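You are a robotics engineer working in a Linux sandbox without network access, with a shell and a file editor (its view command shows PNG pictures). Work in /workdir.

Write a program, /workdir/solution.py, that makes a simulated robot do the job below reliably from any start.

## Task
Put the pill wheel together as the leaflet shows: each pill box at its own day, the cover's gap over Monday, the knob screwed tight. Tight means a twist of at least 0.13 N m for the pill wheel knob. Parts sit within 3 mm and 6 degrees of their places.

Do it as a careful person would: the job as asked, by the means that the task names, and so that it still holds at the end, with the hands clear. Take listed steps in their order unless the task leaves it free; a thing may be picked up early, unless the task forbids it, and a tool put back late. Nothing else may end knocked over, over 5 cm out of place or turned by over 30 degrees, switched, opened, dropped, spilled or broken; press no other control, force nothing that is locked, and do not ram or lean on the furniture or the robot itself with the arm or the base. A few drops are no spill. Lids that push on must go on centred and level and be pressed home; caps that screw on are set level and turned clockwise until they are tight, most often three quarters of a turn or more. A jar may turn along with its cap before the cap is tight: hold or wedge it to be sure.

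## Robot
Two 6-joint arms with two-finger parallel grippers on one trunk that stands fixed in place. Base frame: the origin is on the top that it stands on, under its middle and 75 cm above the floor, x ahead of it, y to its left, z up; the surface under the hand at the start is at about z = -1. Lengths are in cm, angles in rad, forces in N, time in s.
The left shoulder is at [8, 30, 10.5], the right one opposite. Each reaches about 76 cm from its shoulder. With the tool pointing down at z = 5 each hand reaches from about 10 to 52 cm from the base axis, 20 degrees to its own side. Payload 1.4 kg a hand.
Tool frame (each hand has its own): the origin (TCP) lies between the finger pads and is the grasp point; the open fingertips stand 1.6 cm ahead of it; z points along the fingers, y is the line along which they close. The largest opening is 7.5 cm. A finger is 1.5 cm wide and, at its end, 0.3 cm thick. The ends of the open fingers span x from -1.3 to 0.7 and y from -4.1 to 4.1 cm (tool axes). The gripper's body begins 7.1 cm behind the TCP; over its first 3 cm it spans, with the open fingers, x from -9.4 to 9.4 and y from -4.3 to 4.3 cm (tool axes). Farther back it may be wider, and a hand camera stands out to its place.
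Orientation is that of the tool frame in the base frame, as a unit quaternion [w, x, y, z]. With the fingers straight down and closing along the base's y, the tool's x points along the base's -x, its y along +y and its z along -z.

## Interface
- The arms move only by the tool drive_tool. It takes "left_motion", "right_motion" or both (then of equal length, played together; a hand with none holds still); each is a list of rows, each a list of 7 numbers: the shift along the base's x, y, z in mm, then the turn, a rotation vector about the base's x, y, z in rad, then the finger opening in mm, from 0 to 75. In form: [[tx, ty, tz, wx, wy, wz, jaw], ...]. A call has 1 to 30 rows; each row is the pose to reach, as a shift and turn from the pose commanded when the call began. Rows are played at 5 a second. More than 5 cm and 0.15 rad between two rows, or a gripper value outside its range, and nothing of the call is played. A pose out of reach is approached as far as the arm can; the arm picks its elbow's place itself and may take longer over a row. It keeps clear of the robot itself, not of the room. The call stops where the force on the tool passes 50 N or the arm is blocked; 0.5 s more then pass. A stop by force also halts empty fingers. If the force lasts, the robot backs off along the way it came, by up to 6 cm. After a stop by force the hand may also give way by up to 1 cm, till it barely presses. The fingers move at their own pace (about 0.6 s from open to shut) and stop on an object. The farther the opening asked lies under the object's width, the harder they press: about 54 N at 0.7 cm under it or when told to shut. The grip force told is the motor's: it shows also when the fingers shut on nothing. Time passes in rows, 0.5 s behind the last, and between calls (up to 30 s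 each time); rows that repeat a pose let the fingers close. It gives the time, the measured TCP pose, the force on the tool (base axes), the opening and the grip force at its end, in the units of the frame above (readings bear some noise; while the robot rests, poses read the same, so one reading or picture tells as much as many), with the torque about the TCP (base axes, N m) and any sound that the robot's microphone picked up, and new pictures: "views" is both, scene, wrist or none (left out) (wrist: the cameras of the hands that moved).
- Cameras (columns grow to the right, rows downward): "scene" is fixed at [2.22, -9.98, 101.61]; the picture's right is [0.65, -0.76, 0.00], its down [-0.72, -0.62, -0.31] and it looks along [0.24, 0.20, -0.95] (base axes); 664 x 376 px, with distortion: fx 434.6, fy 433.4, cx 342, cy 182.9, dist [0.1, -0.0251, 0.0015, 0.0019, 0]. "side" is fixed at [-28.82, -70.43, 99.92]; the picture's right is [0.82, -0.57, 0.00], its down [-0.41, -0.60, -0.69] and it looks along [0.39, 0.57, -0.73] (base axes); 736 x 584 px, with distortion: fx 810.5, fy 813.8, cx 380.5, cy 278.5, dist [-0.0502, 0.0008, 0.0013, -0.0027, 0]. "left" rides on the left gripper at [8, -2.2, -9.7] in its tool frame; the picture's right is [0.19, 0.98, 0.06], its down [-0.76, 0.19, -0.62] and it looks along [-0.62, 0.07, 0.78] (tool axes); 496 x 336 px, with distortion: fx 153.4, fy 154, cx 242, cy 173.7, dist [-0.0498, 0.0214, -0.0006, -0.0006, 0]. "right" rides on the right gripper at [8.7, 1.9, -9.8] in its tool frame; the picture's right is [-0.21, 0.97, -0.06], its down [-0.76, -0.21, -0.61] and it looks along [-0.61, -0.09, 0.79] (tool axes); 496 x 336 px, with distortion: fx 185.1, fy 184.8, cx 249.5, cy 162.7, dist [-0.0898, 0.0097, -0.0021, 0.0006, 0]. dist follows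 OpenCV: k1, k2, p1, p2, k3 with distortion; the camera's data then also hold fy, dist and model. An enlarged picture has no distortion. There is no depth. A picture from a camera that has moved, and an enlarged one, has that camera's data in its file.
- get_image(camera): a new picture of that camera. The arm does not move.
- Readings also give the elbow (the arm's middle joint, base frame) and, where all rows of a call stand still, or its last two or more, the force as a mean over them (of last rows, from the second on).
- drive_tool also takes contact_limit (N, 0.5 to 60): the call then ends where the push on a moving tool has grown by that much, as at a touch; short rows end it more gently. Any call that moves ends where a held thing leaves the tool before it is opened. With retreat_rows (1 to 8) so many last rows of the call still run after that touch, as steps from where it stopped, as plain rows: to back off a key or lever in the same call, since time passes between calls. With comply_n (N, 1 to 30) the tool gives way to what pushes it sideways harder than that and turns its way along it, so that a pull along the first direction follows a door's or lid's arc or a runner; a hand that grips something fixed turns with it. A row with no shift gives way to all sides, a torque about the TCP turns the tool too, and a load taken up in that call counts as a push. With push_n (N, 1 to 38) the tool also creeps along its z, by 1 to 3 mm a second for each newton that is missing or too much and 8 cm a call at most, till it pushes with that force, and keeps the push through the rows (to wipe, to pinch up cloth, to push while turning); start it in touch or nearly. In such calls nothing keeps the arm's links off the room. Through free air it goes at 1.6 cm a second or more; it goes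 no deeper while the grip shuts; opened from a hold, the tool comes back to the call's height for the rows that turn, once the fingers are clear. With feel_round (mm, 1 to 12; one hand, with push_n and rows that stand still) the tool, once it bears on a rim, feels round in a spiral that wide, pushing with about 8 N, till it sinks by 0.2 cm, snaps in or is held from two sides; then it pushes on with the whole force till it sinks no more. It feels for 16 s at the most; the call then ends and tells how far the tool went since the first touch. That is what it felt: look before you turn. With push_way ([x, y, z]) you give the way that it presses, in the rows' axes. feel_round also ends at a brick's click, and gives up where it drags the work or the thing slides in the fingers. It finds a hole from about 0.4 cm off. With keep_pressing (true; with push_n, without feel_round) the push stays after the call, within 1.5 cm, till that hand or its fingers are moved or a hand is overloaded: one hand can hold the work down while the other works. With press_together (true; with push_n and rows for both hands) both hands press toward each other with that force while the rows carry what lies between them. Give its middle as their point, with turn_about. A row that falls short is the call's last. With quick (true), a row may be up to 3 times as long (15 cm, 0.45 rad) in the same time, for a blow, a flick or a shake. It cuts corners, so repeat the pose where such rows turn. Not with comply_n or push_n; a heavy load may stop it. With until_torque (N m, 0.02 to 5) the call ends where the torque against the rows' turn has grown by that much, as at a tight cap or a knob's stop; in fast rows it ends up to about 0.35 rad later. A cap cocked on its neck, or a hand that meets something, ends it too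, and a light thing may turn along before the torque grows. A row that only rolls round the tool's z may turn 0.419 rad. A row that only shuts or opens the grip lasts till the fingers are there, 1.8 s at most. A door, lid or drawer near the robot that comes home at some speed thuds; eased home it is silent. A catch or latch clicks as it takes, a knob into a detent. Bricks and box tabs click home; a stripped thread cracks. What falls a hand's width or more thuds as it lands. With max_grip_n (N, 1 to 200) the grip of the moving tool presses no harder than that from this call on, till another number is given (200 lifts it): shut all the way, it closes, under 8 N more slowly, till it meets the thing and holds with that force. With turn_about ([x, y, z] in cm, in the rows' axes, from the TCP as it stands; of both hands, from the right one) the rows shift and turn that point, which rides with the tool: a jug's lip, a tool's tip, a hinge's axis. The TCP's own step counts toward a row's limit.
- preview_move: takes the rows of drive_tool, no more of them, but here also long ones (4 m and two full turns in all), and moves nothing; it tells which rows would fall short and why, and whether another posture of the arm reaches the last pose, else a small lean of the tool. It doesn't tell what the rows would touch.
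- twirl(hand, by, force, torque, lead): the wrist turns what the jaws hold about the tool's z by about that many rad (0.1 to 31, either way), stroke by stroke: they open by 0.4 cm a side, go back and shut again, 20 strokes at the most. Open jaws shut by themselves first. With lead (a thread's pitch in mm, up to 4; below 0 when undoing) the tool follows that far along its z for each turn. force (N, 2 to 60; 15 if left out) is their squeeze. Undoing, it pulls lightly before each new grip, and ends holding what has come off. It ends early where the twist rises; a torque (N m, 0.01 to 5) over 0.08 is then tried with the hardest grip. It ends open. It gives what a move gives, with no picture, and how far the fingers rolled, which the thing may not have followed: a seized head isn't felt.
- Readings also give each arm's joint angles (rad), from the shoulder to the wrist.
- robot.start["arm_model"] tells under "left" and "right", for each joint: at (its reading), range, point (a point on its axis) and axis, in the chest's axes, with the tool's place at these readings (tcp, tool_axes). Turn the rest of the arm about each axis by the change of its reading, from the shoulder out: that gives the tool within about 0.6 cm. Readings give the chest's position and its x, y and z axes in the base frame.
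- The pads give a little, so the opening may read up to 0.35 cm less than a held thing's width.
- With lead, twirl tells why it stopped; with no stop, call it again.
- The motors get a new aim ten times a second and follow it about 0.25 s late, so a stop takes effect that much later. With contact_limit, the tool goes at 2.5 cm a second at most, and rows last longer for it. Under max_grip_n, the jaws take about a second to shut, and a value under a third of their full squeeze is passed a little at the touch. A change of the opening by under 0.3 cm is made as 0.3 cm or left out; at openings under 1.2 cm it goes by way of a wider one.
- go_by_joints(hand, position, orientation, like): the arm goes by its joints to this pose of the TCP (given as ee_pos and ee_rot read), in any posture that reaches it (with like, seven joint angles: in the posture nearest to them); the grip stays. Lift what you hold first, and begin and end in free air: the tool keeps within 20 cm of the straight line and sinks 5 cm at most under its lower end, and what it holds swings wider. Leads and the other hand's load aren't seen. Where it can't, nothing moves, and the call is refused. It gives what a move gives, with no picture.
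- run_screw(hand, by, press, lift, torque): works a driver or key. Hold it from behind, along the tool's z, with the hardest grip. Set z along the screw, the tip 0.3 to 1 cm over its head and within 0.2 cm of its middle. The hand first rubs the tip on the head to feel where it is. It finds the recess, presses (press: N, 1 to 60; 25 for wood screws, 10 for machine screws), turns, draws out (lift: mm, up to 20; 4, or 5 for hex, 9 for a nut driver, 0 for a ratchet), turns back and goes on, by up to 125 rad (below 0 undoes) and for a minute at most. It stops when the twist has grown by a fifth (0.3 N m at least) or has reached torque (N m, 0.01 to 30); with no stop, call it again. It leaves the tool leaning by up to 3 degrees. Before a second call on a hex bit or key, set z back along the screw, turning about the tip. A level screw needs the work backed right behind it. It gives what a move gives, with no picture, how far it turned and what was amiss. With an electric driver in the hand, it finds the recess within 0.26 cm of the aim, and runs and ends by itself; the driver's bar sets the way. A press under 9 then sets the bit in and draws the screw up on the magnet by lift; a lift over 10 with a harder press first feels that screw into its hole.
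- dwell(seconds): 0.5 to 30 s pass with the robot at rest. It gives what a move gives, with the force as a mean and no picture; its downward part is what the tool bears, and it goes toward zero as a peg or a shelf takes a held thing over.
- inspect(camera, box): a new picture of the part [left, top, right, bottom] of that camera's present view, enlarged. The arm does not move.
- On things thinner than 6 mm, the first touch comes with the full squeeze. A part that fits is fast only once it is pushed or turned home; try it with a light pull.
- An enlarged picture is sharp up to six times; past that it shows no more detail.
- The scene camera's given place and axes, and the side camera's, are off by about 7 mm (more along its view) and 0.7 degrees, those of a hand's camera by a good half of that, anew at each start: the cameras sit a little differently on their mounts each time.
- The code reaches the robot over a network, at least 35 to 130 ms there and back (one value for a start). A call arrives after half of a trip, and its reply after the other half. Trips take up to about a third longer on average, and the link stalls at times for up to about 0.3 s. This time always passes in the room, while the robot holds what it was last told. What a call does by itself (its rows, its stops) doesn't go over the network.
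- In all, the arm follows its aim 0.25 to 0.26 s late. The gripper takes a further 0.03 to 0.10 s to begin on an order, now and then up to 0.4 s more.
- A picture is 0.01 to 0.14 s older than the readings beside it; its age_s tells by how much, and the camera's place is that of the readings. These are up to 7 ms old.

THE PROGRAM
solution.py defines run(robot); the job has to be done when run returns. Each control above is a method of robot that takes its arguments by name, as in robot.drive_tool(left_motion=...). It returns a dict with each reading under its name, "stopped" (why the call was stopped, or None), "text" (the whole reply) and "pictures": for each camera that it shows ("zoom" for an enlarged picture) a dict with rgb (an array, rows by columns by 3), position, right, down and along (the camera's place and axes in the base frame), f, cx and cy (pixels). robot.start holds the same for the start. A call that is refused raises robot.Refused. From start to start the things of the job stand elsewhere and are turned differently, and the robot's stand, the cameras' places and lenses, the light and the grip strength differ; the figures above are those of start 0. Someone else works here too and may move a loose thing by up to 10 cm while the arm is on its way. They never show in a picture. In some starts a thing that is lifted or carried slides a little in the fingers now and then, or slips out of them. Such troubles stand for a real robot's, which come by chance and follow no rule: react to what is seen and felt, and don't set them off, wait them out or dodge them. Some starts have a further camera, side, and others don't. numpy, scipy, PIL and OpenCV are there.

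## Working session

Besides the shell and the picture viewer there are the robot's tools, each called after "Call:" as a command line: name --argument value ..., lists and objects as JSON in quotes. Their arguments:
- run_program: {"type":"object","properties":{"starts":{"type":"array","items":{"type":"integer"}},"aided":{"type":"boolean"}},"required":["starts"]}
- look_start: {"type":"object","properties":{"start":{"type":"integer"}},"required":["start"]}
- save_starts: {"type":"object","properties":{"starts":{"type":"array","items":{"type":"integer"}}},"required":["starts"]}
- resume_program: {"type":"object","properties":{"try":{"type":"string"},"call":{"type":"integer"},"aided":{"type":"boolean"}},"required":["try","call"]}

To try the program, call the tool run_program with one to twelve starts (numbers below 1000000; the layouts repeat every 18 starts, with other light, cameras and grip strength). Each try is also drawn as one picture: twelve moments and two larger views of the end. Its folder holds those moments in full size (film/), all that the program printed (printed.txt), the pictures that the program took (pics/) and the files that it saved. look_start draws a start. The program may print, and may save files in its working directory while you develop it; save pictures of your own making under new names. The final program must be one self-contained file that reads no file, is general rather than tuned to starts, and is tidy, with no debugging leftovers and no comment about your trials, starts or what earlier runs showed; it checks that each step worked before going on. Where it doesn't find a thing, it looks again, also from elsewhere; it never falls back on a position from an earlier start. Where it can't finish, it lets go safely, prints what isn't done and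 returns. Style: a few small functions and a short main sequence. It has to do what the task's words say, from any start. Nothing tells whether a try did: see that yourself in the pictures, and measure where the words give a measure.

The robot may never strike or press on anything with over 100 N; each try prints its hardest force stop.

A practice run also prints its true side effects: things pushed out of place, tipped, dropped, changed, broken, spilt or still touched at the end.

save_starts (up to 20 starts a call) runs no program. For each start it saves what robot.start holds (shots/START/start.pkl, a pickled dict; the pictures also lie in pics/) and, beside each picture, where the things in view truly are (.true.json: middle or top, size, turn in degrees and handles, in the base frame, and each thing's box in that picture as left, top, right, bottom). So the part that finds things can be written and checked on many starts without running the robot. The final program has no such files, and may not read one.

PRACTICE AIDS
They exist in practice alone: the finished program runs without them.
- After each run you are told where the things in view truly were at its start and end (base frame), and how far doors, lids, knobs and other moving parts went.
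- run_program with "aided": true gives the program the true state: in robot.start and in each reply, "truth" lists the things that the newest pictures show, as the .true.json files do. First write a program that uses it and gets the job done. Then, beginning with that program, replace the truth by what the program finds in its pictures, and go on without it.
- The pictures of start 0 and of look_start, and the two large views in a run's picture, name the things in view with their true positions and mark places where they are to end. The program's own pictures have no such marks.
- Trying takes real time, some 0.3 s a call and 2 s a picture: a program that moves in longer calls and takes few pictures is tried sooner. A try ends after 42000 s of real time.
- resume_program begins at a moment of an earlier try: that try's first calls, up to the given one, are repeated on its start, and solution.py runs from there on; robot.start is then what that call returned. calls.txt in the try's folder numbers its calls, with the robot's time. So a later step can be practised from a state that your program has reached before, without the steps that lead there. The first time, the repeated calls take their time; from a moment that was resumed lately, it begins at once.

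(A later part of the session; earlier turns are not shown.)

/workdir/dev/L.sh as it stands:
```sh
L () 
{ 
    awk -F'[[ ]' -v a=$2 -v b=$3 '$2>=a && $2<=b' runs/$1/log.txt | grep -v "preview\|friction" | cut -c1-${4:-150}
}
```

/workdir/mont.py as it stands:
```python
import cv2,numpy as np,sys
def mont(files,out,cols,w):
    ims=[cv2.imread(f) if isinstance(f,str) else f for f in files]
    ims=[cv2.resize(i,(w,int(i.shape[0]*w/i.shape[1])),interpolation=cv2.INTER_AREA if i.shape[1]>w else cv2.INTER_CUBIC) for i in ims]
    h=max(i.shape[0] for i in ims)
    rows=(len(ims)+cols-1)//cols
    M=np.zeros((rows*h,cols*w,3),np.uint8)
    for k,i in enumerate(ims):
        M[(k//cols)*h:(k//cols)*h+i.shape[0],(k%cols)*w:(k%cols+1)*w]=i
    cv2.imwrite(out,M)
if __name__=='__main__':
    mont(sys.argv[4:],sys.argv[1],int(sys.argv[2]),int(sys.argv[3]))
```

```bash
cd /workdir && cat src/p1_shapes.py src/p2_vision.py
```

```text
"""Assembles the pill wheel: the seven boxes, then the cover, then the knob.

The scene camera finds the parts. The hand cameras measure a held part and the wheel
side by side, by fitting their outlines, so errors of the arm's readings drop out.
Lengths are in cm, angles in rad; poses are 4 x 4 matrices.
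"""
from contextlib import suppress
from dataclasses import dataclass, field, replace
from functools import partial
from itertools import product

import cv2
import numpy as np
from numpy.linalg import inv, norm
from scipy.ndimage import gaussian_filter1d
from scipy.optimize import least_squares
from scipy.spatial import ConvexHull
from scipy.spatial.transform import Rotation

DAYS = {"Monday": (175, 42, 38), "Tuesday": (200, 100, 35), "Wednesday": (205, 170, 38),
        "Thursday": (62, 125, 65), "Friday": (60, 92, 158), "Saturday": (108, 60, 128),
        "Sunday": (210, 115, 143)}
TEAL, WHITE = (55, 135, 123), (172, 165, 153)
SECTOR = 2 * np.pi / 7

# Heights of a wheel 19.6 across; all sizes of the kit go with one measured scale.
FLOOR, WALL, SHOULDER, POST = 1.47, 2.215, 5.02, 8.0
BOX_HEIGHT, HUB_HEIGHT = 3.46, 1.76
BOX_RADIUS = 5.16  # from the wheel's axis to a box's middle
TIGHT = 0.22  # N m of twist beyond that of the free thread; 0.13 are asked for


class Setback(Exception):
    """A step did not work out; it may after a fresh look."""


# ---------------------------------------------------------------- geometry

def pose(shift=(0, 0, 0), turn=(0, 0, 0)):
    matrix = np.eye(4)
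    matrix[:3, :3] = Rotation.from_rotvec(turn).as_matrix()
    matrix[:3, 3] = shift
    return matrix


def yawed(angle, shift=(0, 0, 0)):
    return pose(shift, (0, 0, angle))


def raised(poses, height):
    return pose((0, 0, height)) @ poses


def yaw_of(frame):
    return np.arctan2(frame[1, 0], frame[0, 0])


def tilt_of(frame):
    return np.arccos(np.clip(frame[..., 2, 2], -1, 1))


def apply(frames, points):
    return np.asarray(points) @ np.swapaxes(frames[..., :3, :3], -1, -2) + frames[..., None, :3, 3]


def difference(a, b):
    """The shift and the rotation vector that lead from b to a."""
    turn = a[..., :3, :3] @ np.swapaxes(b[..., :3, :3], -1, -2)
    return np.concatenate([a[..., :3, 3] - b[..., :3, 3], Rotation.from_matrix(turn).as_rotvec()], -1)


def arc(radius, first=0.0, last=2 * np.pi * 47 / 48, count=48):
    angles = np.linspace(first, last, count)
    return np.c_[radius * np.cos(angles), radius * np.sin(angles)]


def rectangle(x0, x1, y0, y1):
    return np.array([(x0, y0), (x1, y0), (x1, y1), (x0, y1)], float)


def wedge(inner, outer, inset):
    """One day's sector, from a flat inner side to an outer arc, with its flanks inset."""
    half = inner * np.tan(SECTOR / 2) - inset / np.cos(SECTOR / 2)
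    spread = SECTOR / 2 - np.arcsin(inset / outer)
    return np.vstack([(inner, -half), arc(outer, -spread, spread, 9), (inner, half)])


def prism(polygon, *heights):
    return np.vstack([np.c_[polygon, np.full(len(polygon), z)] for z in heights])


def laid(box, turn):
    """A box's corners when it lies on a side, with its lid facing along y."""
    corners = apply(pose(turn=(0, turn, 0)) @ pose((0, -BOX_HEIGHT / 2, 0), (-np.pi / 2, 0, 0)), box)
    return corners - (0, 0, corners[:, 2].min())


KNOB_HEAD = np.vstack([prism(arc(1.685 + 0.085 * np.cos(np.arange(48) * np.pi / 3)), 0.64, 2.0), prism(arc(1.36), 2.31)])
# The knob in convex pieces: its stem, and four pairs of opposite lobes.
KNOB_PIECES = [prism(arc(1.15), 0, 1)] + [KNOB_HEAD[(np.arange(144) + first) % 24 < 7] for first in (3, 9, 15, 21)]
SHAPES = {"box": prism(wedge(3.0, 7.32, 0.21) - (BOX_RADIUS, 0), 0, BOX_HEIGHT),
          "cover": prism(arc(2.07), 0.17, HUB_HEIGHT),
          "knob": np.vstack([prism(arc(1.15), 0), KNOB_HEAD])}
FALLEN = [laid(SHAPES["box"], turn) for turn in (-SECTOR / 2, np.pi / 2, -np.pi / 2)]
COVER_DISC = prism(arc(7.64), 0, 0.33)
COVER_BARS = [apply(yawed(side * 0.446), prism(rectangle(2.0, 7.55, side * 0.015, side * 0.42), 0.2, 0.31))
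              for side in (1, -1)]
PLATE = np.vstack([prism(arc(9.8), 0.1, FLOOR - 0.2), prism(arc(9.65), FLOOR)])
WHEEL_BODIES = [prism(arc(7.75), 0, WALL - 0.05), prism(arc(0.95), 0, SHOULDER), prism(arc(0.42), 0, POST)]
LABEL = prism(rectangle(7.92, 9.33, -1.735, 1.735), FLOOR)
LABEL_GAPS = arc(8.9, SECTOR / 2, 6.5 * SECTOR, 7)
POCKET = prism(wedge(2.94, 7.38, 0.15), WALL)

LEAFLET_LEAN = 0.53
LEAFLET = [prism(rectangle(LEAFLET_LEAN * z - 1, 21, -21.5, 21.5), z) for z in range(0, 31, 2)]

# Cross-sections of a finger as (z, back x, front x, thickness), from the tip to the root.
FINGER = [(1.6, -0.55, 0.6, 0.27), (-1.0, -2.63, 0.65, 0.7), (-3.0, -4.6, 0.7, 1.5),
          (-5.5, -9.4, 0.7, 2.3), (-10.0, -9.4, 0.7, 2.3)]


def finger_sections(gap, side, grow=0.0):
    return [prism(rectangle(back - grow, front + grow, side * (gap / 2 - grow), side * (gap / 2 + thick + grow)),
                  z + grow) for z, back, front, thick in FINGER]


@dataclass(eq=False)
class Part:
    name: str
    kind: str
    colour: tuple
    pose: np.ndarray = None
    seated: bool = False
    side: int = 0  # which of the FALLEN shapes a box has that lies on its side
    fallen: int = 0  # which way along y its lid then faces; 0 while it stands
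    tried: list = field(default_factory=list)  # the grasps chosen for it so far

    @property
    def shape(self):
        return FALLEN[self.side] if self.fallen else SHAPES[self.kind]


# ---------------------------------------------------------------- fitting outlines to pictures

def chroma(rgb):
    logs = np.log(np.asarray(rgb, np.float32) + 15)
    return logs - logs.mean(-1, keepdims=True)


def like(colour):
    """A cue: a function of the pixels that is higher inside an outline than outside."""
    return lambda rgb: -1.6 * norm(chroma(rgb) - chroma(colour), axis=-1)


def pale(rgb):
    return np.log(rgb.min(-1) + 40)


def not_pale(rgb):
    return -pale(rgb)


def dark(rgb):
    return -np.log(rgb.max(-1) + 10)


class View:
    """A picture, and the camera pose that came with it."""

    def __init__(self, picture):
        self.rgb = cv2.GaussianBlur(np.asarray(picture["rgb"], np.float32), (0, 0), 0.8)
        self.size = np.array(self.rgb.shape[1::-1])
        self.focal, self.centre = picture["f"], np.array([picture["cx"], picture["cy"]])
        axes = np.transpose([picture["right"], picture["down"], picture["along"]])
        self.pose = pose(picture["position"], Rotation.from_matrix(axes).as_rotvec())

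    def project(self, frame, points):
        seen = apply(frame, points)
        return seen[..., :2] / np.maximum(seen[..., 2:], 0.5) * self.focal + self.centre

    def shows(self, pixels):
        return ((pixels > 3) & (pixels < self.size - 4)).all(-1)


class Eye:
    """A camera that sits on its mount."""

    def __init__(self, robot, name):
        self.robot, self.name = robot, name
        self.lens = View(robot.start["pictures"][name])
        self.mount = self.lens.pose

    @property
    def camera(self):
        return self.mount

    def look(self, points=None):
        """A new picture without distortion, of the region round these points or of all in view."""
        size = self.lens.size
        pixels = np.array([(0, 0), size]) if points is None else self.lens.project(inv(self.camera), points)
        low = np.clip(pixels.min(0), 0, size - 40)
        high = np.clip(pixels.max(0), low + 40, size)
        return View(self.robot.inspect(camera=self.name, box=[int(v) for v in (*low, *high)])["pictures"]["zoom"])

    def screens(self):
        """What always stands in its view, as convex bodies in the camera's frame."""
        return []


def sample(image, pixels):
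    return cv2.remap(image, pixels.astype(np.float32), None, cv2.INTER_LINEAR, borderMode=cv2.BORDER_REPLICATE)


def along(corners, step=0.3, longest=np.inf):
    """Points and tangents round a closed outline, leaving out sides wider than `longest`."""
    points, tangents = [], []
    for a, b in zip(corners, np.roll(corners, -1, 0)):
        if norm((b - a)[:2]) < longest:
            count = max(1, int(norm(b - a) / step))
            points += [a + (b - a) * (i + 0.75) / (count + 0.5) for i in range(count)]
            tangents += [(b - a) / norm(b - a)] * count
    return np.array(points), np.array(tangents)


def silhouette(body, frame, step=0.15, longest=np.inf):
    seen = apply(frame, body)
    return along(body[ConvexHull(seen[:, :2] / np.maximum(seen[:, 2:], 0.5)).vertices[::-1]], step, longest)


def hidden(points, bodies):
    """Which points lie behind one of the convex bodies; all in the camera's frame."""
    covered = np.zeros(len(points), bool)
    for body in bodies:
        planes = ConvexHull(body).equations
        far, near = points @ planes[:, :3].T + planes[:, 3], planes[:, 3]
        crossing = far / (far - near + 1e-12)
        enters = np.where(far > near, crossing, 0).max(1).clip(0)
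        covered |= enters < np.where(far < near, crossing, 1).min(1).clip(max=1) - 0.003
    return covered


def wheel_edges(scale, frame, days):
    """Edge groups of the wheel's base, each (points, tangents, cue), for its empty days."""
    edges = [(*along(apply(yawed(-day * SECTOR), LABEL * scale), 0.2), not_pale) for day in range(7)]
    edges += [(*along(apply(yawed(-day * SECTOR), POCKET * scale), 0.4), not_pale) for day in days]
    return edges + [(*silhouette(PLATE * scale, frame, 0.6), pale)]


def cover_edges(scale, frame, cue):
    hub = SHAPES["cover"] * scale
    edges = [(*silhouette(bar * scale, frame), cue) for bar in COVER_BARS]
    rim = np.vstack([arc(7.64, 0.55, 2 * np.pi - 0.55, 80), arc(7.31, 2 * np.pi - 0.55, 0.55, 80)])
    edges.append((*along(prism(rim, 0.3) * scale, 0.5), pale))
    shown = [~hidden(apply(frame, points), [apply(frame, hub * 1.05)]) for points, _, _ in edges]
    edges = [(points[keep], tangents[keep], cue) for (points, tangents, cue), keep in zip(edges, shown)]
    return edges + [(*silhouette(hub, frame), pale)]


def knob_edges(scale, frame, cue):
    """The outline of each piece, where no other piece lies before or behind it."""
    edges = []
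    for piece in KNOB_PIECES:
        points, tangents = silhouette(piece * scale, frame, 0.1)
        others = [apply(frame, other * scale) for other in KNOB_PIECES if other is not piece]
        keep = ~hidden(2 * apply(frame, points), others)
        edges.append((points[keep], tangents[keep], cue))
    return edges


def shade(view, frame, body, colour):
    """How a body of about that colour shows in this picture; the colour itself where it doesn't show."""
    cue, inside = like(colour), np.linspace(body.mean(0), body, 6)[1:-1]
    rgb = sample(view.rgb, view.project(frame, inside)).reshape(-1, 3)
    shown = np.median(rgb[np.argsort(-cue(rgb))[:len(rgb) // 3]], 0)
    return shown if cue(shown) > 0.7 * cue(WHITE) else colour


def part_edges(part, scale, view, frame):
    cue = like(shade(view, frame, part.shape * scale, part.colour))
    if part.kind == "box":
        return [(*silhouette(part.shape * scale, frame), cue)]
    return (cover_edges if part.kind == "cover" else knob_edges)(scale, frame, cue)


def finger_edges(gap):
    (tip, back, front, thin), (root, back2, front2, thick) = FINGER[:2]
    rim = np.array([(front2, thick, root), (front, thin, tip), (front, 0, tip), (back, 0, tip), (back2, 0, root)])
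    rim += (0, gap / 2, 0)
    return [(*along(corners, 0.12, 3.0), dark) for corners in (rim, rim[::-1] * (1, -1, 1))]


def visible_edges(view, frame, edges, screens):
    """For each edge group: its points in sight, their pixels, outward normals and the cue."""
    covered = hidden(apply(frame, np.vstack([group[0] for group in edges])), screens)
    for points, tangents, cue in edges:
        pixels = view.project(frame, points)
        ahead = view.project(frame, points + 0.01 * tangents) - pixels
        normals = ahead[:, ::-1] * (-1, 1) / (norm(ahead, axis=1, keepdims=True) + 1e-12)
        keep, covered = view.shows(pixels) & ~covered[:len(points)], covered[len(points):]
        if keep.any():
            yield points[keep], pixels[keep], normals[keep], cue


def find_edges(view, pixels, normals, cue, reach):
    """The likeliest edge within `reach` pixels along each normal, and how clear it is (0 to 1)."""
    steps = np.arange(-reach - 3, reach + 3.01, 0.5)
    line = pixels[:, None] + steps[:, None] * normals[:, None]
    across = normals[:, None, ::-1] * (1, -1)
    profile = np.mean([sample(view.rgb, line + k * across) for k in (-1.5, 0, 1.5)], 0)
    slope = norm(gaussian_filter1d(profile, 1.2, axis=1, order=1), axis=2)
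    before, here, after, steps = slope[:, 4:-6], slope[:, 5:-5], slope[:, 6:-4], steps[5:-5]
    level = cue(profile)
    drop = (level[:, :-10] - level[:, 10:]) * ((here >= before) & (here >= after))
    best = np.arange(len(pixels)), (drop * np.sqrt(here) * np.exp(-0.5 * (steps / reach) ** 2)).argmax(1)
    shift = steps[best[1]] + 0.25 * np.clip((before - after) / (before - 2 * here + after - 1e-9), -1, 1)[best]
    return pixels + shift[:, None] * normals, np.clip(drop[best] / 0.08 - 0.3, 0, 1)


def rough_fit(view, frame, model, reach, turns):
    """Slides the outline over the picture, by up to `reach` cm, to where it matches best."""
    per_cm = view.focal / frame[2, 3]
    blur = max(1.5, reach * per_cm / 14)
    shifts = np.array(list(product(np.linspace(-reach, reach, 31) * per_cm, repeat=2)))
    fields, tries = {}, []
    for turn in turns:
        turned, score = frame @ yawed(turn), np.zeros(len(shifts))
        for _, pixels, normals, cue in visible_edges(view, turned, *model(turned)):
            if cue not in fields:
                slope = np.dstack(np.gradient(cv2.GaussianBlur(cue(view.rgb), (0, 0), blur))[::-1])
                fields[cue] = slope / (norm(slope, axis=2, keepdims=True) + 0.05 / blur)
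            score -= (sample(fields[cue], pixels + shifts[:, None]) * normals).sum((1, 2))
        tries.append((score.max(), turned, shifts[score.argmax()]))
    _, turned, shift = max(tries, key=lambda entry: entry[0])
    return pose((*shift / per_cm, 0)) @ turned


def fit(view, guess, model, reach, spread, turns=(0,)):
    """Fits a model to a picture; gives its pose in the camera's frame and the share of edges found.

    model(frame) gives the edge groups and the bodies that may hide them; spread is how far
    the guess may be off along and about its own axes.
    """
    start = frame = rough_fit(view, guess, model, reach, turns)
    change, stiffness = np.zeros(6), np.diag(np.asarray(spread, float) ** -2)
    for width in (0.45, 0.35, 0.25, 0.17, 0.12, 0.08, 0.06):
        width = max(2.0, width * view.focal / frame[2, 3])
        groups = [(points, normals, *find_edges(view, pixels, normals, cue, width))
                  for points, pixels, normals, cue in visible_edges(view, frame, *model(frame))]
        if not groups:
            return guess, 0.0
        points, normals, targets, clarity = map(np.concatenate, zip(*groups))

        def misses(x):
            return ((view.project(start @ pose(x[:3], x[3:]), points) - targets) * normals).sum(1)

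        for tolerance in np.maximum(0.6, width / np.array([2, 3, 4])):
            miss = misses(change)
            slopes = np.array([(misses(change + 1e-5 * axis) - miss) / 1e-5 for axis in np.eye(6)])
            weighted = slopes * clarity / (tolerance + miss ** 2 / tolerance) ** 2
            change -= np.linalg.solve(weighted @ slopes.T + stiffness, weighted @ miss + stiffness @ change)
        frame = start @ pose(change[:3], change[3:])
    return frame, ((clarity > 0.3) & (abs(misses(change)) < width / 2)).sum() / max(len(points), 25)


def best_fit(view, guess, model, reach, spread, turns=(0,)):
    """Like fit; where that finds few edges, it also starts from nearer and from farther off."""
    fits = []
    for farther in np.array([0, -0.5, 0.5]) * reach / norm(guess[:3, 3]):
        fits.append(fit(view, pose(farther * guess[:3, 3]) @ guess, model, reach, spread, turns))
        if fits[-1][1] > 0.75:
            break
    return max(fits, key=lambda entry: entry[1])
```

```bash
cd /workdir && cat src/p3_arm.py src/p6_plan.py; cat dbg.py dev/dbg.py 2>/dev/null | head -150
```

```text
# ---------------------------------------------------------------- an arm

SLOW = 0.12  # share of the full pace
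LAG = np.array([7, 20, 15, 11, 9, 9]) / 1000  # about how far friction holds each joint behind its aim


def damped(slopes, errors):
    """For each posture, the joint steps that best take its error away."""
    return np.linalg.solve(slopes @ slopes.swapaxes(1, 2) + 0.2 * np.eye(6), slopes @ errors[..., None])[..., 0]


class Arm(Eye):
    """Kinematics, hand camera and friction-compensated motion of one arm."""

    JOINTS = [0, 1, 3, 4, 5, 6]

    def __init__(self, robot, name):
        super().__init__(robot, name)
        model, chest = robot.start["arm_model"][name], np.array(robot.start["chest position"])
        self.zero, self.range, self.points, axes = (
            np.array(model[key])[self.JOINTS] for key in ("at", "range", "point", "axis"))
        self.points += chest
        self.axes = axes / norm(axes, axis=1, keepdims=True)
        self.home = pose(model["tcp"] + chest, Rotation.from_matrix(np.transpose(model["tool_axes"])).as_rotvec())
        self.foot = self.points[0, :2]
        self.bias = np.zeros(6)  # true joint angles less their readings
        self.lag = np.array([-LAG, LAG])  # going down, going up
        self.take(robot.start)
        self.aim, self.aim_known, self.jaw = self.q, False, 7.5
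        self.mount = inv(self.tool) @ self.lens.pose
        self.load = self.hold = None  # the part in the fingers, and its pose in the tool's frame

    def take(self, reply):
        """Takes over a reply; the joint angles are refined by the pose read with them."""
        w, *xyz = reply[self.name + "_ee_rot"]
        read = pose(reply[self.name + "_ee_pos"], Rotation.from_quat([*xyz, w]).as_rotvec())
        angles = np.array(reply[self.name + "_joint angles"])[self.JOINTS]
        tool, places, axes = self.chain(angles)
        weights = np.repeat([0.04, 0.6], 3)
        slopes = np.c_[np.cross(axes, tool[:3, 3] - places), axes] * weights
        self.reading = angles + np.linalg.solve(slopes @ slopes.T + np.eye(6), slopes @ (difference(read, tool) * weights))
        self.gap, self.reply = reply[self.name + "_finger_gap"], reply

    @property
    def q(self):
        return self.reading + self.bias

    @property
    def tool(self):
        return self.chain(self.q)[0]

    @property
    def camera(self):
        return self.tool @ self.mount

    def chain(self, q):
        """The tool's pose, and each joint's place and axis, for one or many postures."""
        frame, places, axes = np.broadcast_to(np.eye(4), (*q.shape[:-1], 4, 4)), [], []
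        for angle, point, axis in zip(np.moveaxis(q - self.zero, -1, 0), self.points, self.axes):
            places.append(frame[..., :3, :3] @ point + frame[..., :3, 3])
            axes.append(frame[..., :3, :3] @ axis)
            screw = np.zeros((4, 4))
            screw[:3, :3], screw[:3, 3] = np.cross(np.eye(3), axis), np.cross(point, axis)
            angle = np.asarray(angle)[..., None, None]
            frame = frame @ (np.eye(4) + np.sin(angle) * screw + (1 - np.cos(angle)) * (screw @ screw))
        return frame @ self.home, np.stack(places, -2), np.stack(axes, -2)

    def solve(self, goals, seed=None, margin=0.06):
        """Postures nearest to the goals, position first, and whether each goal is reached."""
        low, high = self.range.T + self.bias + [[margin], [-margin]]
        low[2] = 0.48 + margin  # short of a straight elbow
        q = np.zeros((len(goals), 6)) + ([0, 0.5, 1.4, 1.2, np.pi / 2, 0] if seed is None else seed)
        if seed is None:
            bearing = np.angle((goals[:, :2, 3] - self.foot) @ (1, 1j))
            roll = np.angle(goals[:, :2, 1] @ (1, 1j) * np.exp(-1j * (bearing + np.pi / 2)))
            q[:, 0], q[:, 5] = bearing * self.axes[0, 2], roll * self.axes[5, 2]
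        weights = np.array([1, 1, 1, 4, 4, 4])
        for _ in range(12):
            tool, places, axes = self.chain(q)
            error = difference(goals, tool) * weights
            slopes = np.concatenate([np.cross(axes, tool[:, None, :3, 3] - places), axes], 2) * weights
            step = damped(slopes, error)
            slopes[((q <= low) & (step < 0)) | ((q >= high) & (step > 0))] = 0
            step = damped(slopes, error)
            q = np.clip(q + step / np.maximum(1, abs(step).max(1, keepdims=True) / 0.5), low, high)
        return q, norm(error, axis=1) < 0.03

    def posture(self, goal):
        return self.solve(goal[None], self.q)[0][0]

    def between(self, a, b, pace=1.0):
        """Postures from a to b that lie a row apart."""
        tools = self.chain(np.linspace(a, b, 9))[0]
        steps = difference(tools[1:], tools[:-1])
        rows = 8 * max(norm(steps[:, :3], axis=1).max() / 4, norm(steps[:, 3:], axis=1).max() / 0.14)
        return list(np.linspace(a, b, 2 + int(rows / pace))[1:])

    def motion(self, aims):
        steps = difference(self.chain(aims)[0], self.chain(self.aim)[0]) * (10, 10, 10, 1, 1, 1)
        return {self.name + "_motion": np.c_[steps, np.full(len(aims), 10 * self.jaw)].tolist()}

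    def keeps_clear(self, goal):
        """Whether the tool can be at a pose without the arm meeting the robot's body."""
        verdict = self.robot.preview_move(**self.motion(self.solve(goal[None])[0] - self.bias))["text"]
        return "body" not in verdict or "no clear posture" not in verdict

    def drive(self, aims, **options):
        """Sends the motors through these aims, given as joint readings."""
        for first in range(0, len(aims), 21):
            part = np.array(aims[first:first + 21])
            self.take(self.robot.drive_tool(**self.motion(part), views="none", **options))
            self.aim = part[-1]
            stopped = self.reply["stopped"] or next((key for key in self.reply if "out of reach" in key), None)
            if stopped:
                self.aim, self.aim_known = self.reading, False
                self.load = None if "left the tool" in stopped else self.load
                raise Setback(f"the {self.name} arm was stopped: {stopped}")

    def follow(self, postures, pace=1.0):
        """Goes through the postures, each joint led by as much as its friction holds it back."""
        aims, here = [self.aim], self.reading
        for goal in np.asarray(postures) - self.bias:
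            way = goal - here
            lead = np.where(abs(way) < 0.0008, self.lag.mean(0), np.where(way > 0, self.lag[1], self.lag[0]))
            for row in self.between(here, goal, pace):
                aims += self.between(aims[-1], row + lead)
            here = goal
        self.drive(aims[1:] + aims[-1:] * 2)

    def feel_friction(self):
        """Turns all joints to and fro in free air, to find how far they trail and where the motors aim."""
        start, leads = self.q, []
        for step in (-0.05, 0):
            self.follow([start + step], 3 * SLOW)
            leads.append(self.aim - self.reading)
        error = np.mean(leads, 0) - self.lag.mean(0)
        self.aim, self.lag, self.aim_known = self.aim - error, leads - error, True

    def settle(self, target, learning):
        """Goes slowly to a posture in free air, and learns from how far each joint falls short."""
        way = target - self.q
        self.follow([target], SLOW)
        short = np.clip((target - self.q) * np.sign(way), -0.03, 0.005) * (abs(way) > 0.001)
        self.lag[(way > 0).astype(int), np.arange(6)] += learning * short * np.sign(way)
        self.lag = np.clip(self.lag, -2 * LAG, 2 * LAG)

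    def move(self, goal, within=None):
        """Goes slowly to a nearby pose; in free air it corrects till it is `within` that many cm."""
        target = self.posture(goal)
        if not within:
            return self.follow([target], SLOW)
        for _ in range(4):
            self.settle(target, 0.35)
            if norm(difference(self.chain(target)[0], self.tool) * (1, 1, 0.8, 6, 6, 12)) < within:
                return

    def reach_for(self, point):
        """The posture that brings the load to a point by the shoulder and the wrist's two bends alone."""
        q, joints = self.q, [1, 3, 4]
        for _ in range(3):
            tool, places, axes = self.chain(q)
            load = (tool @ self.hold)[:3, 3]
            q[joints] += np.linalg.solve(np.cross(axes[joints], load - places[joints]).T, point - load)
        return q

    def trim(self, point):
        """Bends the wrist till the shoulder alone would lower the load onto the point."""
        for slack in np.linspace(0.0014, 0.003, 10):
            way = (self.reach_for(point) - self.q) * (0, 0, 0, 1, 1, 0)
            way[abs(way) < slack] = 0
            if not way.any():
                return
            self.settle(self.q + way, 0.5)

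    def set_jaw(self, opening, force=20):
        self.jaw = float(np.clip(opening, 0, 7.5))
        self.drive([self.aim] * 4, max_grip_n=force)

    def screens(self):
        fingers = [finger_sections(self.gap, side, 0.12) for side in (1, -1)]
        bodies = [np.vstack(pair) for finger in fingers for pair in zip(finger, finger[1:])]
        return [apply(inv(self.mount), body) for body in bodies + [prism(rectangle(-9.4, 0.8, -5, 5), -6.5, -10)]]

    def outline(self, q, gap):
        """Points on the forearm, the wrist, the camera and the fingers, for each posture and opening."""
        tool, places, _ = self.chain(q)
        wrist = apply(tool, [(-4.4, 0, -16.6)])[:, 0]
        motors = np.stack([wrist, places[:, 3], wrist + 1.9 * (places[:, 4] - wrist)], 1)
        points = [np.linspace(places[:, 2], places[:, 3], 9, axis=1),
                  (motors[:, :, None] + prism(arc(4.0)[::8], -2.5)).reshape(len(q), 18, 3),
                  apply(tool @ self.mount, list(product((-1.5, 1.5), (-1.5, 1.5), (-2.6, 0.2))))]
        for side in (1, -1):
            sections = finger_sections(0, side)
            finger = np.vstack([a + (b - a) * t for a, b in zip(sections, sections[1:]) for t in (0, 0.25, 0.5, 0.75)])
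            points.append(apply(tool, finger) + side * np.reshape(gap, (-1, 1, 1)) / 2 * tool[:, None, :3, 1])
        return np.concatenate(points, 1)


# ---------------------------------------------------------------- choosing a hand, a grasp and a way

@dataclass
class Grasp:
    pose: np.ndarray  # of the tool, in the part's frame
    width: float
    price: float
    final: bool  # whether the part can be seated with it


def grasps(bench, part):
    """Grasps from above, upright or leaning about the line along which the fingers close."""
    if part.fallen:  # from the bottom to the lid
        lines, tips = [((0, 0), np.pi / 2, BOX_HEIGHT, True)], 2.4
    elif part.kind == "box":  # from the inner side to the arc, or from a flank to the corner opposite
        slant = np.pi / 2 + SECTOR / 2
        lines = [((0, 0), 0, 4.32, True)]
        lines += [((0.25, -0.55 * side), side * slant, 5.4, False) for side in (1, -1)]
        tips = BOX_HEIGHT * bench.scale - 1.35
    else:
        width, count = (4.14, 8) if part is bench.cover else (3.35, 4)
        lines = [((0, 0), step * np.pi / count, width, True) for step in range(count)]
        tips = 0.55
    found = []
    for (middle, line, width, final), flip, lean in product(lines, (1, -1), np.radians(range(-50, 51, 10))):
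        tool = yawed(line + flip * np.pi / 2, (*np.multiply(middle, bench.scale), 0)) @ pose(turn=(0, np.pi + lean, 0))
        # The inner finger is a wedge that has to fit between the neighbouring boxes.
        tool = tool @ pose((0.47 + 0.8 * lean if final and part.kind == "box" else 0, 0, -0.8))
        tool = raised(tool, tips - apply(tool, finger_sections(0, 1)[0])[:, 2].min())
        found.append(Grasp(tool, width * bench.scale, 6 * lean ** 2 + abs(lean) + 2 * (not final), final))
    return found


def prices(bench, arm, part, places, choices, play):
    """For each place of the part and each grasp: the price of having the hand there, by room and by posture."""
    goals = (places[:, None] @ np.array([grasp.pose for grasp in choices])).reshape(-1, 4, 4)
    gaps = np.tile([grasp.width + play for grasp in choices], len(places))
    postures, reached = arm.solve(goals, margin=0.07)
    relief, price = Relief(bench, arm, part), np.full(len(goals), np.inf)
    price[reached] = relief.crowding(arm.outline(postures[reached], gaps[reached]))
    elbow, roll = postures[:, 2], postures[:, 5]
    return (price + 15 * (abs(elbow - 1.63) - 0.8).clip(0) + 0.1 * roll ** 2).reshape(len(places), -1)


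def seating_poses(bench, part):
    """For each way of seating the part, or of standing it up where it has fallen, the poses that it goes through."""
    seat = bench.wheel @ bench.seat(part)
    if part.fallen:
        tipped = pose(turn=(1.1 * part.fallen, 0, 0))
        tipped = raised(tipped, -apply(tipped, bench.body(part))[:, 2].min())
        return np.array(resting_places(bench, part) or [part.pose])[:, None] @ [tipped, tipped @ pose((0, 0, 4.5))]
    if part is bench.knob:
        return np.array([[raised(seat, height) @ yawed(start - turn) for height, turn in ((2.2, 0), (0, 0), (1, 0.8), (1, 1.6))]
                         for start in np.arange(24) * np.pi / 12])
    return np.array([[seat, raised(seat, 3.8 if part is bench.cover else 3.0)]])


def resting_places(bench, part):
    """Free places on the table where the part can be set down to be taken again."""
    radius = 9.5 if part is bench.cover else 6.0
    ground = cv2.convexHull(np.float32(bench.ground))
    spots = np.array([spot for spot in product(range(14, 49, 2), range(-56, 57, 2))
                      if cv2.pointPolygonTest(ground, spot, True) > -2
                      and all(norm(arm.foot - spot) > 20 for arm in bench.arms)], float)
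    discs = spots[:, None] + np.vstack([arc(r) for r in np.arange(0, radius + 0.1, 1)])
    free = Relief(bench, but=part).crowding(np.insert(discs, 2, bench.table + 1.2, -1)) == 0
    spots = spots[free & (bench.overview.read(bench.overview.white, discs, 0).mean(1) < 0.02)]
    wishes = [(26, 0), *(arm.foot + (24, 0) for arm in bench.arms), part.pose[:2, 3]]
    chosen = {norm(spots - wish, axis=1).argmin() for wish in wishes if len(spots)}
    return [yawed(turn * np.pi / 6, (*spots[index], bench.table)) for index in chosen for turn in range(12)]


def first_move(own, there, seated, carry):
    """The first grasp of the cheapest chain of moves to the seat, its price, and the resting place it leads to, if any.

    The prices are: of each grasp as such, of each grasp at each place and at the seat, and of each way between places.
    """
    finishing = there + 2 * own + 4 + seated
    moving = there[:, None] + there + own + 4 + carry[..., None]
    remaining = finishing.min(1)
    for _ in range(3):
        remaining = np.minimum(remaining, (moving.min(2) + remaining).min(1))
    if finishing[0].min() <= remaining[0]:
        return finishing[0].argmin(), remaining[0], None
    place, best = np.unravel_index((moving[0] + remaining[:, None]).argmin(), there.shape)
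    return best, remaining[0], place


def plan(bench, part):
    """The next move of a part: the arm, the grasp, where it goes, and whether that is its seat."""
    if part.pose is None:
        raise Setback(f"the {part.name} is nowhere in sight")
    choices, seatings = grasps(bench, part), seating_poses(bench, part)
    places = np.array([part.pose, *resting_places(bench, part)])
    own = np.array([grasp.price + 1.5 * part.tried.count(index) for index, grasp in enumerate(2 * choices)])
    there = np.hstack([prices(bench, arm, part, places, choices, 1.4) for arm in bench.arms])
    seated = np.hstack([prices(bench, arm, part, seatings.reshape(-1, 4, 4), choices, 0.2) for arm in bench.arms])
    seated = seated.reshape(*seatings.shape[:2], -1).max(1) + np.tile([0 if g.final else np.inf for g in choices], 2)
    carry = 0.02 * norm(places[:, None, :2, 3] - places[:, :2, 3], axis=2)
    while True:
        best, price, place = first_move(own, there, seated.min(0), carry)
        if price == np.inf:
            raise Setback(f"no hand can bring the {part.name} to its seat")
        arm, grasp = bench.arms[best // len(choices)], choices[best % len(choices)]
        if arm.keeps_clear(part.pose @ grasp.pose):
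            part.tried.append(best)
            return arm, grasp, seatings[seated[:, best].argmin(), 0] if place is None else places[place], place is None
        there[0, best] = np.inf


def spare_place(bench, arm):
    """The handiest place to set down what the arm holds."""
    places, grasp = np.array(resting_places(bench, arm.load)), Grasp(inv(arm.hold), arm.gap, 0, False)
    price = prices(bench, arm, arm.load, places, [grasp], 1.4)[:, 0] if len(places) else [np.inf]
    if min(price) == np.inf:
        raise Setback(f"there is no place to set the {arm.load.name} down")
    return places[np.argmin(price)]

# ======== dev hooks
import time as _t, pickle as _pk, os as _os, traceback as _tb
_F=open('log.txt','w'); _S=dict(n=0,calls=0,t=0,truth={},t0=_t.time(),bench=None)
_os.makedirs('fit',exist_ok=True)
def LOG(*a): print(f"[{_S['calls']} {_S['t']:.0f}s]",*a,file=_F,flush=True)
def V(x,n=1): return '('+' '.join(f'{v:.{n}f}' for v in np.ravel(x))+')'
def D6(a,b): return V(difference(a,b)*(10,10,10,57.3,57.3,57.3))
class _Rob:
    def __init__(s,r): s._r=r; s.start=r.start; s.Refused=r.Refused; s._see(r.start)
    def _see(s,o):
        _S['t']=o.get('t',_S['t'])
        for t in o.get('truth',[]): _S['truth'][t['name']]=t
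    def __getattr__(s,n):
        def f(**k):
            o=getattr(s._r,n)(**k); _S['calls']+=1; s._see(o)
            snd=[l for l in o['text'].split('\n') if not l.startswith(('t:','left_','right_','chest','every row')) and 'joints allow' not in l and n not in('inspect','get_image') and l.strip()]
            if o.get('stopped') or snd: LOG('!!',n,o.get('stopped'),snd)
            return o
        return f
_fit=fit
def fit(view,guess,model,*a,**k):
    fr,sh=_fit(view,guess,model,*a,**k); _S['share']=sh
    im=cv2.resize(view.rgb[...,::-1].clip(0,255).astype(np.uint8),None,fx=1.5,fy=1.5)
    for T,c in((guess,(255,0,255)),(fr,(0,255,0))):
        for _,px,_,_ in visible_edges(view,T,*model(T)):
            for u in px[::2 if T is guess else 1]: cv2.circle(im,tuple(int(round(x)) for x in (u+.5)*1.5-.5),1,c,-1)
    cv2.putText(im,f"{_S['calls']} {sh:.2f}",(5,25),0,.8,(0,0,255),2); cv2.imwrite(f"fit/{_S['calls']:03d}.jpg",im,[1,80])
    return fr,sh
def _wrap(name,after=None,before=None):
    g=globals()[name]
    def f(*a,**k):
        b=before(*a,**k) if before else None
        try: o=g(*a,**k)
        except Setback as e:
            if not getattr(e,'seen',0): LOG('SETBACK',name,e,f"share {_S.get('share',0):.2f}"); e.seen=1
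            raise
        if after: after(o,b,*a,**k)
        return o
    globals()[name]=f
def _sp(o,b,bench,arm,part,guess,*a,**k):
    S=bench.wheel@bench.seat(next(p for p in bench.parts if p.name==part.name))
    LOG('  see',arm.name[0],part.name[:3]+(f'~{part.side}{part.fallen:+d}' if part.fallen else ''),f"{_S['share']:.2f}",'d',D6(part.pose,guess),*(['seat',D6(inv(S)@part.pose,np.eye(4))] if norm(S[:2,3]-part.pose[:2,3])<3 else ['z',V(part.pose[2,3]-bench.table,2)]))
_wrap('see_part',_sp)
_wrap('see_wheel',lambda o,b,bench,arm,*a,**k:LOG('  wheel',f"{_S['share']:.2f}",'d',D6(bench.wheel,b),*(['load',D6(inv(bench.wheel@bench.seat(arm.load))@arm.tool@arm.hold,np.eye(4))] if getattr(arm,"load",0) else [])),lambda bench,*a,**k:bench.wheel)
_wrap('find_mount',lambda o,b,arm:LOG('mount',arm.name,f"{_S['share']:.2f}",D6(arm.mount,b)),lambda arm:arm.mount)
_wrap('calibrate',lambda o,b,bench:LOG('calib',[V(a.bias*1000,0) for a in bench.arms],'table',V(bench.table,2),'dia',V(bench.scale*19.6,2),'wheel',V(bench.wheel[:2,3]),V((np.degrees(yaw_of(bench.wheel))+270)%360-180)))
def _state(bench):
    _pk.dump(dict(bench={k:v for k,v in vars(bench).items() if k in('table','scale','wheel','leaflet','ground','calibrated','white')},scene=bench.scene.mount,parts=[dict(vars(p)) for p in bench.parts],arms=[{k:v for k,v in vars(a).items() if k not in('robot','load','reply','lens','view')} for a in bench.arms],loads=[a.load and a.load.name for a in bench.arms],calls=_S['calls'],
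        pics={c:{**p,'rgb':p['rgb'].shape} for c,p in bench.robot.start['pictures'].items()},start={k:v for k,v in bench.robot.start.items() if k not in('pictures','truth')}),open(f"fit/state{_S['calls']:03d}.pkl",'wb'))
_wrap('plan',lambda o,b,bench,part,*a,**k:LOG('PLAN',part.name,o[0].name,'from',V(part.pose[:3,3]),'lean',V(180-np.degrees(tilt_of(o[1].pose)),0),'w',V(o[1].width),'to',V(o[2][:3,3]),o[3]),lambda bench,*a,**k:_state(bench))
_wrap('pick',lambda o,b,bench,arm,part,g:LOG('  picked gap',arm.gap,'grip',arm.reply[arm.name+'_grasp_force'],'hold',D6(arm.hold,inv(g.pose))))
_run=run
def run(robot):
    try: _run(_Rob(robot))
    except BaseException: LOG(_tb.format_exc()); print(_tb.format_exc().strip().split('\n')[-1][:150])
    LOG('END real',round(_t.time()-_S['t0']))
_J=open('joints.txt','w'); _drive=Arm.drive
def _dr(s,aims,**k):
    r=s.reading
    try: return _drive(s,aims,**k)
    finally: print(_S['calls'],s.name[0],len(aims),'moved',V((s.reading-r)*1000),'lead',V((s.aim-s.reading)*1000),'F',V(s.reply[s.name+'_wrist_force']),V(s.reply[s.name+'_torque'],2),file=_J,flush=True)
Arm.drive=_dr
_wrap('insert',lambda o,b,bench,arm,*a:(LOG('INSERTED',arm.load.name,_S['calls']-b),_state(bench)),lambda *a:_S['calls'])

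_wrap('find_parts',lambda o,b,bench:LOG('SURVEY wheel',V(bench.wheel[:2,3]),V((np.degrees(yaw_of(bench.wheel))+270)%360-180),'dia',V(bench.scale*19.6,2),*[p.name[:2]+('?' if p.pose is None else V([*p.pose[:2,3],np.degrees(yaw_of(p.pose))])) for p in bench.parts if not p.seated]))
_wrap('stroke',lambda o,b,arm,g,d,tw:LOG('STROKE gap',arm.gap,d,V(tw[b:],2),o),lambda arm,g,d,tw:len(tw))
_wrap('install',lambda o,b,bench,part:LOG('SEATED',part.name,D6(bench.offset(part),np.eye(4))))
_ls=least_squares
def least_squares(*a,**k):
    r=_ls(*a,**k); LOG('calib resid max',V(abs(r.fun).max()),'at',abs(r.fun).argmax(),'of',len(r.fun),'rms',V(r.fun[35:].std(),2)); return r
_ff=Arm.feel_friction
def _ff2(s):
    a=s.lag; _ff(s); LOG('friction',s.name,V(s.lag*1000,0))
Arm.feel_friction=_ff2
def _truth(bench):
    th=_S['truth']
    if not th: return
    T=lambda n:(lambda t:V([*t['centre'],t['yaw'],t['tilt']]))(th[n]) if n in th else '-'
    LOG('TRUTH  wheel',T('pill wheel base'),th.get('pill wheel base',{}).get('size',[0])[0],th.get('pill wheel base',{}).get('foot_top_z'),*[p.name[:2]+T(p.name.lower().replace('box','pill box') if p.kind=='box' else 'pill wheel '+p.name) for p in bench.parts if not p.seated])
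_wrap('find_parts',lambda o,b,bench:_truth(bench))
_wrap('lower',lambda o,b,bench,arm,m:LOG('LOWER',arm.load.name[:3],V(o*10),D6(inv(bench.wheel@bench.seat(arm.load))@arm.tool@arm.hold,np.eye(4)),'aim',V((inv(bench.seat(arm.load))@m)[:2,3]*10),'cam',V((inv(bench.wheel@m)@arm.camera)[:3,3],0),'L',V((arm.aim-arm.reading)[1]*1000,0)))
_wrap('misplaced',lambda o,b,bench,parts:LOG('MISPLACED',[p.name for p in o],*[D6(bench.offset(p),np.eye(4)) for p in parts if p.pose is not None]))
_M=open('measures.pkl','wb'); _me=measure; _sp0=see_part; _sw0=see_wheel
def see_part(bench,eye,part,*a,**k):
    _S['what']=(part.name,part.kind,part.colour,bench.scale); return _sp0(bench,eye,part,*a,**k)
def see_wheel(bench,*a,**k):
    _S['what']=('wheel','wheel',[d for d,b in enumerate(bench.boxes) if not b.seated],bench.scale); return _sw0(bench,*a,**k)
_lk=Eye.look
def _lk2(s,*a):
    _S['n']+=1; return _lk(s,*a)
Eye.look=_lk2
def measure(eye,guess,extent,edges,bodies,*a):
    o=_me(eye,guess,extent,edges,bodies,*a)
    _pk.dump(dict(call=_S['calls'],pic=_S['n'],what=_S['what'],eye=eye.name,start=inv(eye.camera)@guess,screens=[np.float32(b) for b in eye.screens()],bodies=[np.float32(b) for b in bodies],args=a,found=inv(eye.camera)@o[0],share=o[1]),_M); _M.flush()
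    return o
```

```bash
cd /workdir && ls runs/041_start327/pics | head -40 | tr '\n' ' '; . dev/L.sh; grep -n "SURVEY\|SETBACK\|PLAN\|SEATED" runs/041_start327/log.txt | cut -c1-220 | head -50; python3 mont.py v/a.jpg 2 700 runs/041_start327/pics/{120,138,148,160,171}_zoom.png
```

```text
000_left.json 000_left.png 000_right.json 000_right.png 000_scene.json 000_scene.png 000_side.json 000_side.png 012_zoom.json 012_zoom.png 013_zoom.json 013_zoom.png 014_zoom.json 014_zoom.png 018_zoom.json 018_zoom.png 019_zoom.json 019_zoom.png 020_zoom.json 020_zoom.png 021_zoom.json 021_zoom.png 022_zoom.json 022_zoom.png 023_zoom.json 023_zoom.png 024_zoom.json 024_zoom.png 025_zoom.json 025_zoom.png 028_zoom.json 028_zoom.png 029_zoom.json 029_zoom.png 030_zoom.json 030_zoom.png 032_zoom.json 032_zoom.png 033_zoom.json 033_zoom.png 5:[15 30s] SETBACK see_wheel the wheel is not where it was share 0.14
6:[16 30s] SETBACK see_wheel the wheel is not where it was share 0.15
7:[17 30s] SETBACK see_wheel the wheel is not where it was share 0.09
8:[18 30s] SETBACK see_wheel the wheel is not where it was share 0.12
9:[19 30s] SETBACK see_wheel the wheel is not where it was share 0.08
10:[20 30s] SETBACK see_wheel the wheel is not where it was share 0.12
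11:[21 30s] SETBACK see_wheel the wheel is not where it was share 0.12
12:[23 38s] SETBACK see_wheel the wheel is not where it was share 0.12
13:[24 38s] SETBACK see_wheel the wheel is not where it was share 0.11
14:[25 38s] SETBACK see_wheel the wheel is not where it was share 0.12
15:[26 38s] SETBACK see_wheel the wheel is not where it was share 0.11
16:[27 38s] SETBACK see_wheel the wheel is not where it was share 0.14
17:[28 38s] SETBACK see_wheel the wheel is not where it was share 0.15
18:[29 38s] SETBACK see_wheel the wheel is not where it was share 0.10
19:[31 46s] SETBACK see_wheel the wheel is not where it was share 0.14
20:[32 46s] SETBACK see_wheel the wheel is not where it was share 0.07
21:[33 46s] SETBACK see_wheel the wheel is not where it was share 0.08
22:[34 46s] SETBACK see_wheel the wheel is not where it was share 0.14
23:[35 46s] SETBACK see_wheel the wheel is not where it was share 0.20
24:[36 46s] SETBACK see_wheel the wheel is not where it was share 0.14
25:[37 46s] SETBACK see_wheel the wheel is not where it was share 0.10
26:[39 55s] SETBACK see_wheel the wheel is not where it was share 0.13
27:[40 55s] SETBACK see_wheel the wheel is not where it was share 0.14
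28:[41 55s] SETBACK see_wheel the wheel is not where it was share 0.05
29:[42 55s] SETBACK see_wheel the wheel is not where it was share 0.09
30:[43 55s] SETBACK see_wheel the wheel is not where it was share 0.10
31:[44 55s] SETBACK see_wheel the wheel is not where it was share 0.11
32:[45 55s] SETBACK see_wheel the wheel is not where it was share 0.14
33:[47 63s] SETBACK see_wheel the wheel is not where it was share 0.16
34:[48 63s] SETBACK see_wheel the wheel is not where it was share 0.20
35:[49 63s] SETBACK see_wheel the wheel is not where it was share 0.06
36:[50 63s] SETBACK see_wheel the wheel is not where it was share 0.09
37:[51 63s] SETBACK see_wheel the wheel is not where it was share 0.08
38:[52 63s] SETBACK see_wheel the wheel is not where it was share 0.13
39:[53 63s] SETBACK see_wheel the wheel is not where it was share 0.21
40:[55 72s] SETBACK see_wheel the wheel is not where it was share 0.13
41:[56 72s] SETBACK see_wheel the wheel is not where it was share 0.11
42:[57 72s] SETBACK see_wheel the wheel is not where it was share 0.04
43:[58 72s] SETBACK see_wheel the wheel is not where it was share 0.10
44:[59 72s] SETBACK see_wheel the wheel is not where it was share 0.15
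45:[60 72s] SETBACK see_wheel the wheel is not where it was share 0.13
46:[61 72s] SETBACK see_wheel the wheel is not where it was share 0.10
47:[63 80s] SETBACK see_wheel the wheel is not where it was share 0.13
48:[64 80s] SETBACK see_wheel the wheel is not where it was share 0.06
49:[65 80s] SETBACK see_wheel the wheel is not where it was share 0.12
50:[66 80s] SETBACK see_wheel the wheel is not where it was share 0.12
52:[67 80s] SETBACK calibrate the left hand's camera does not find the wheel or the fingers share 0.92
55:[76 102s] SETBACK see_wheel the wheel is not where it was share 0.42
61:[89 132s] SETBACK see_wheel the wheel is not where it was share 0.34
73:[105 153s] SETBACK see_part the Friday box is not where it should be share 0.35
```

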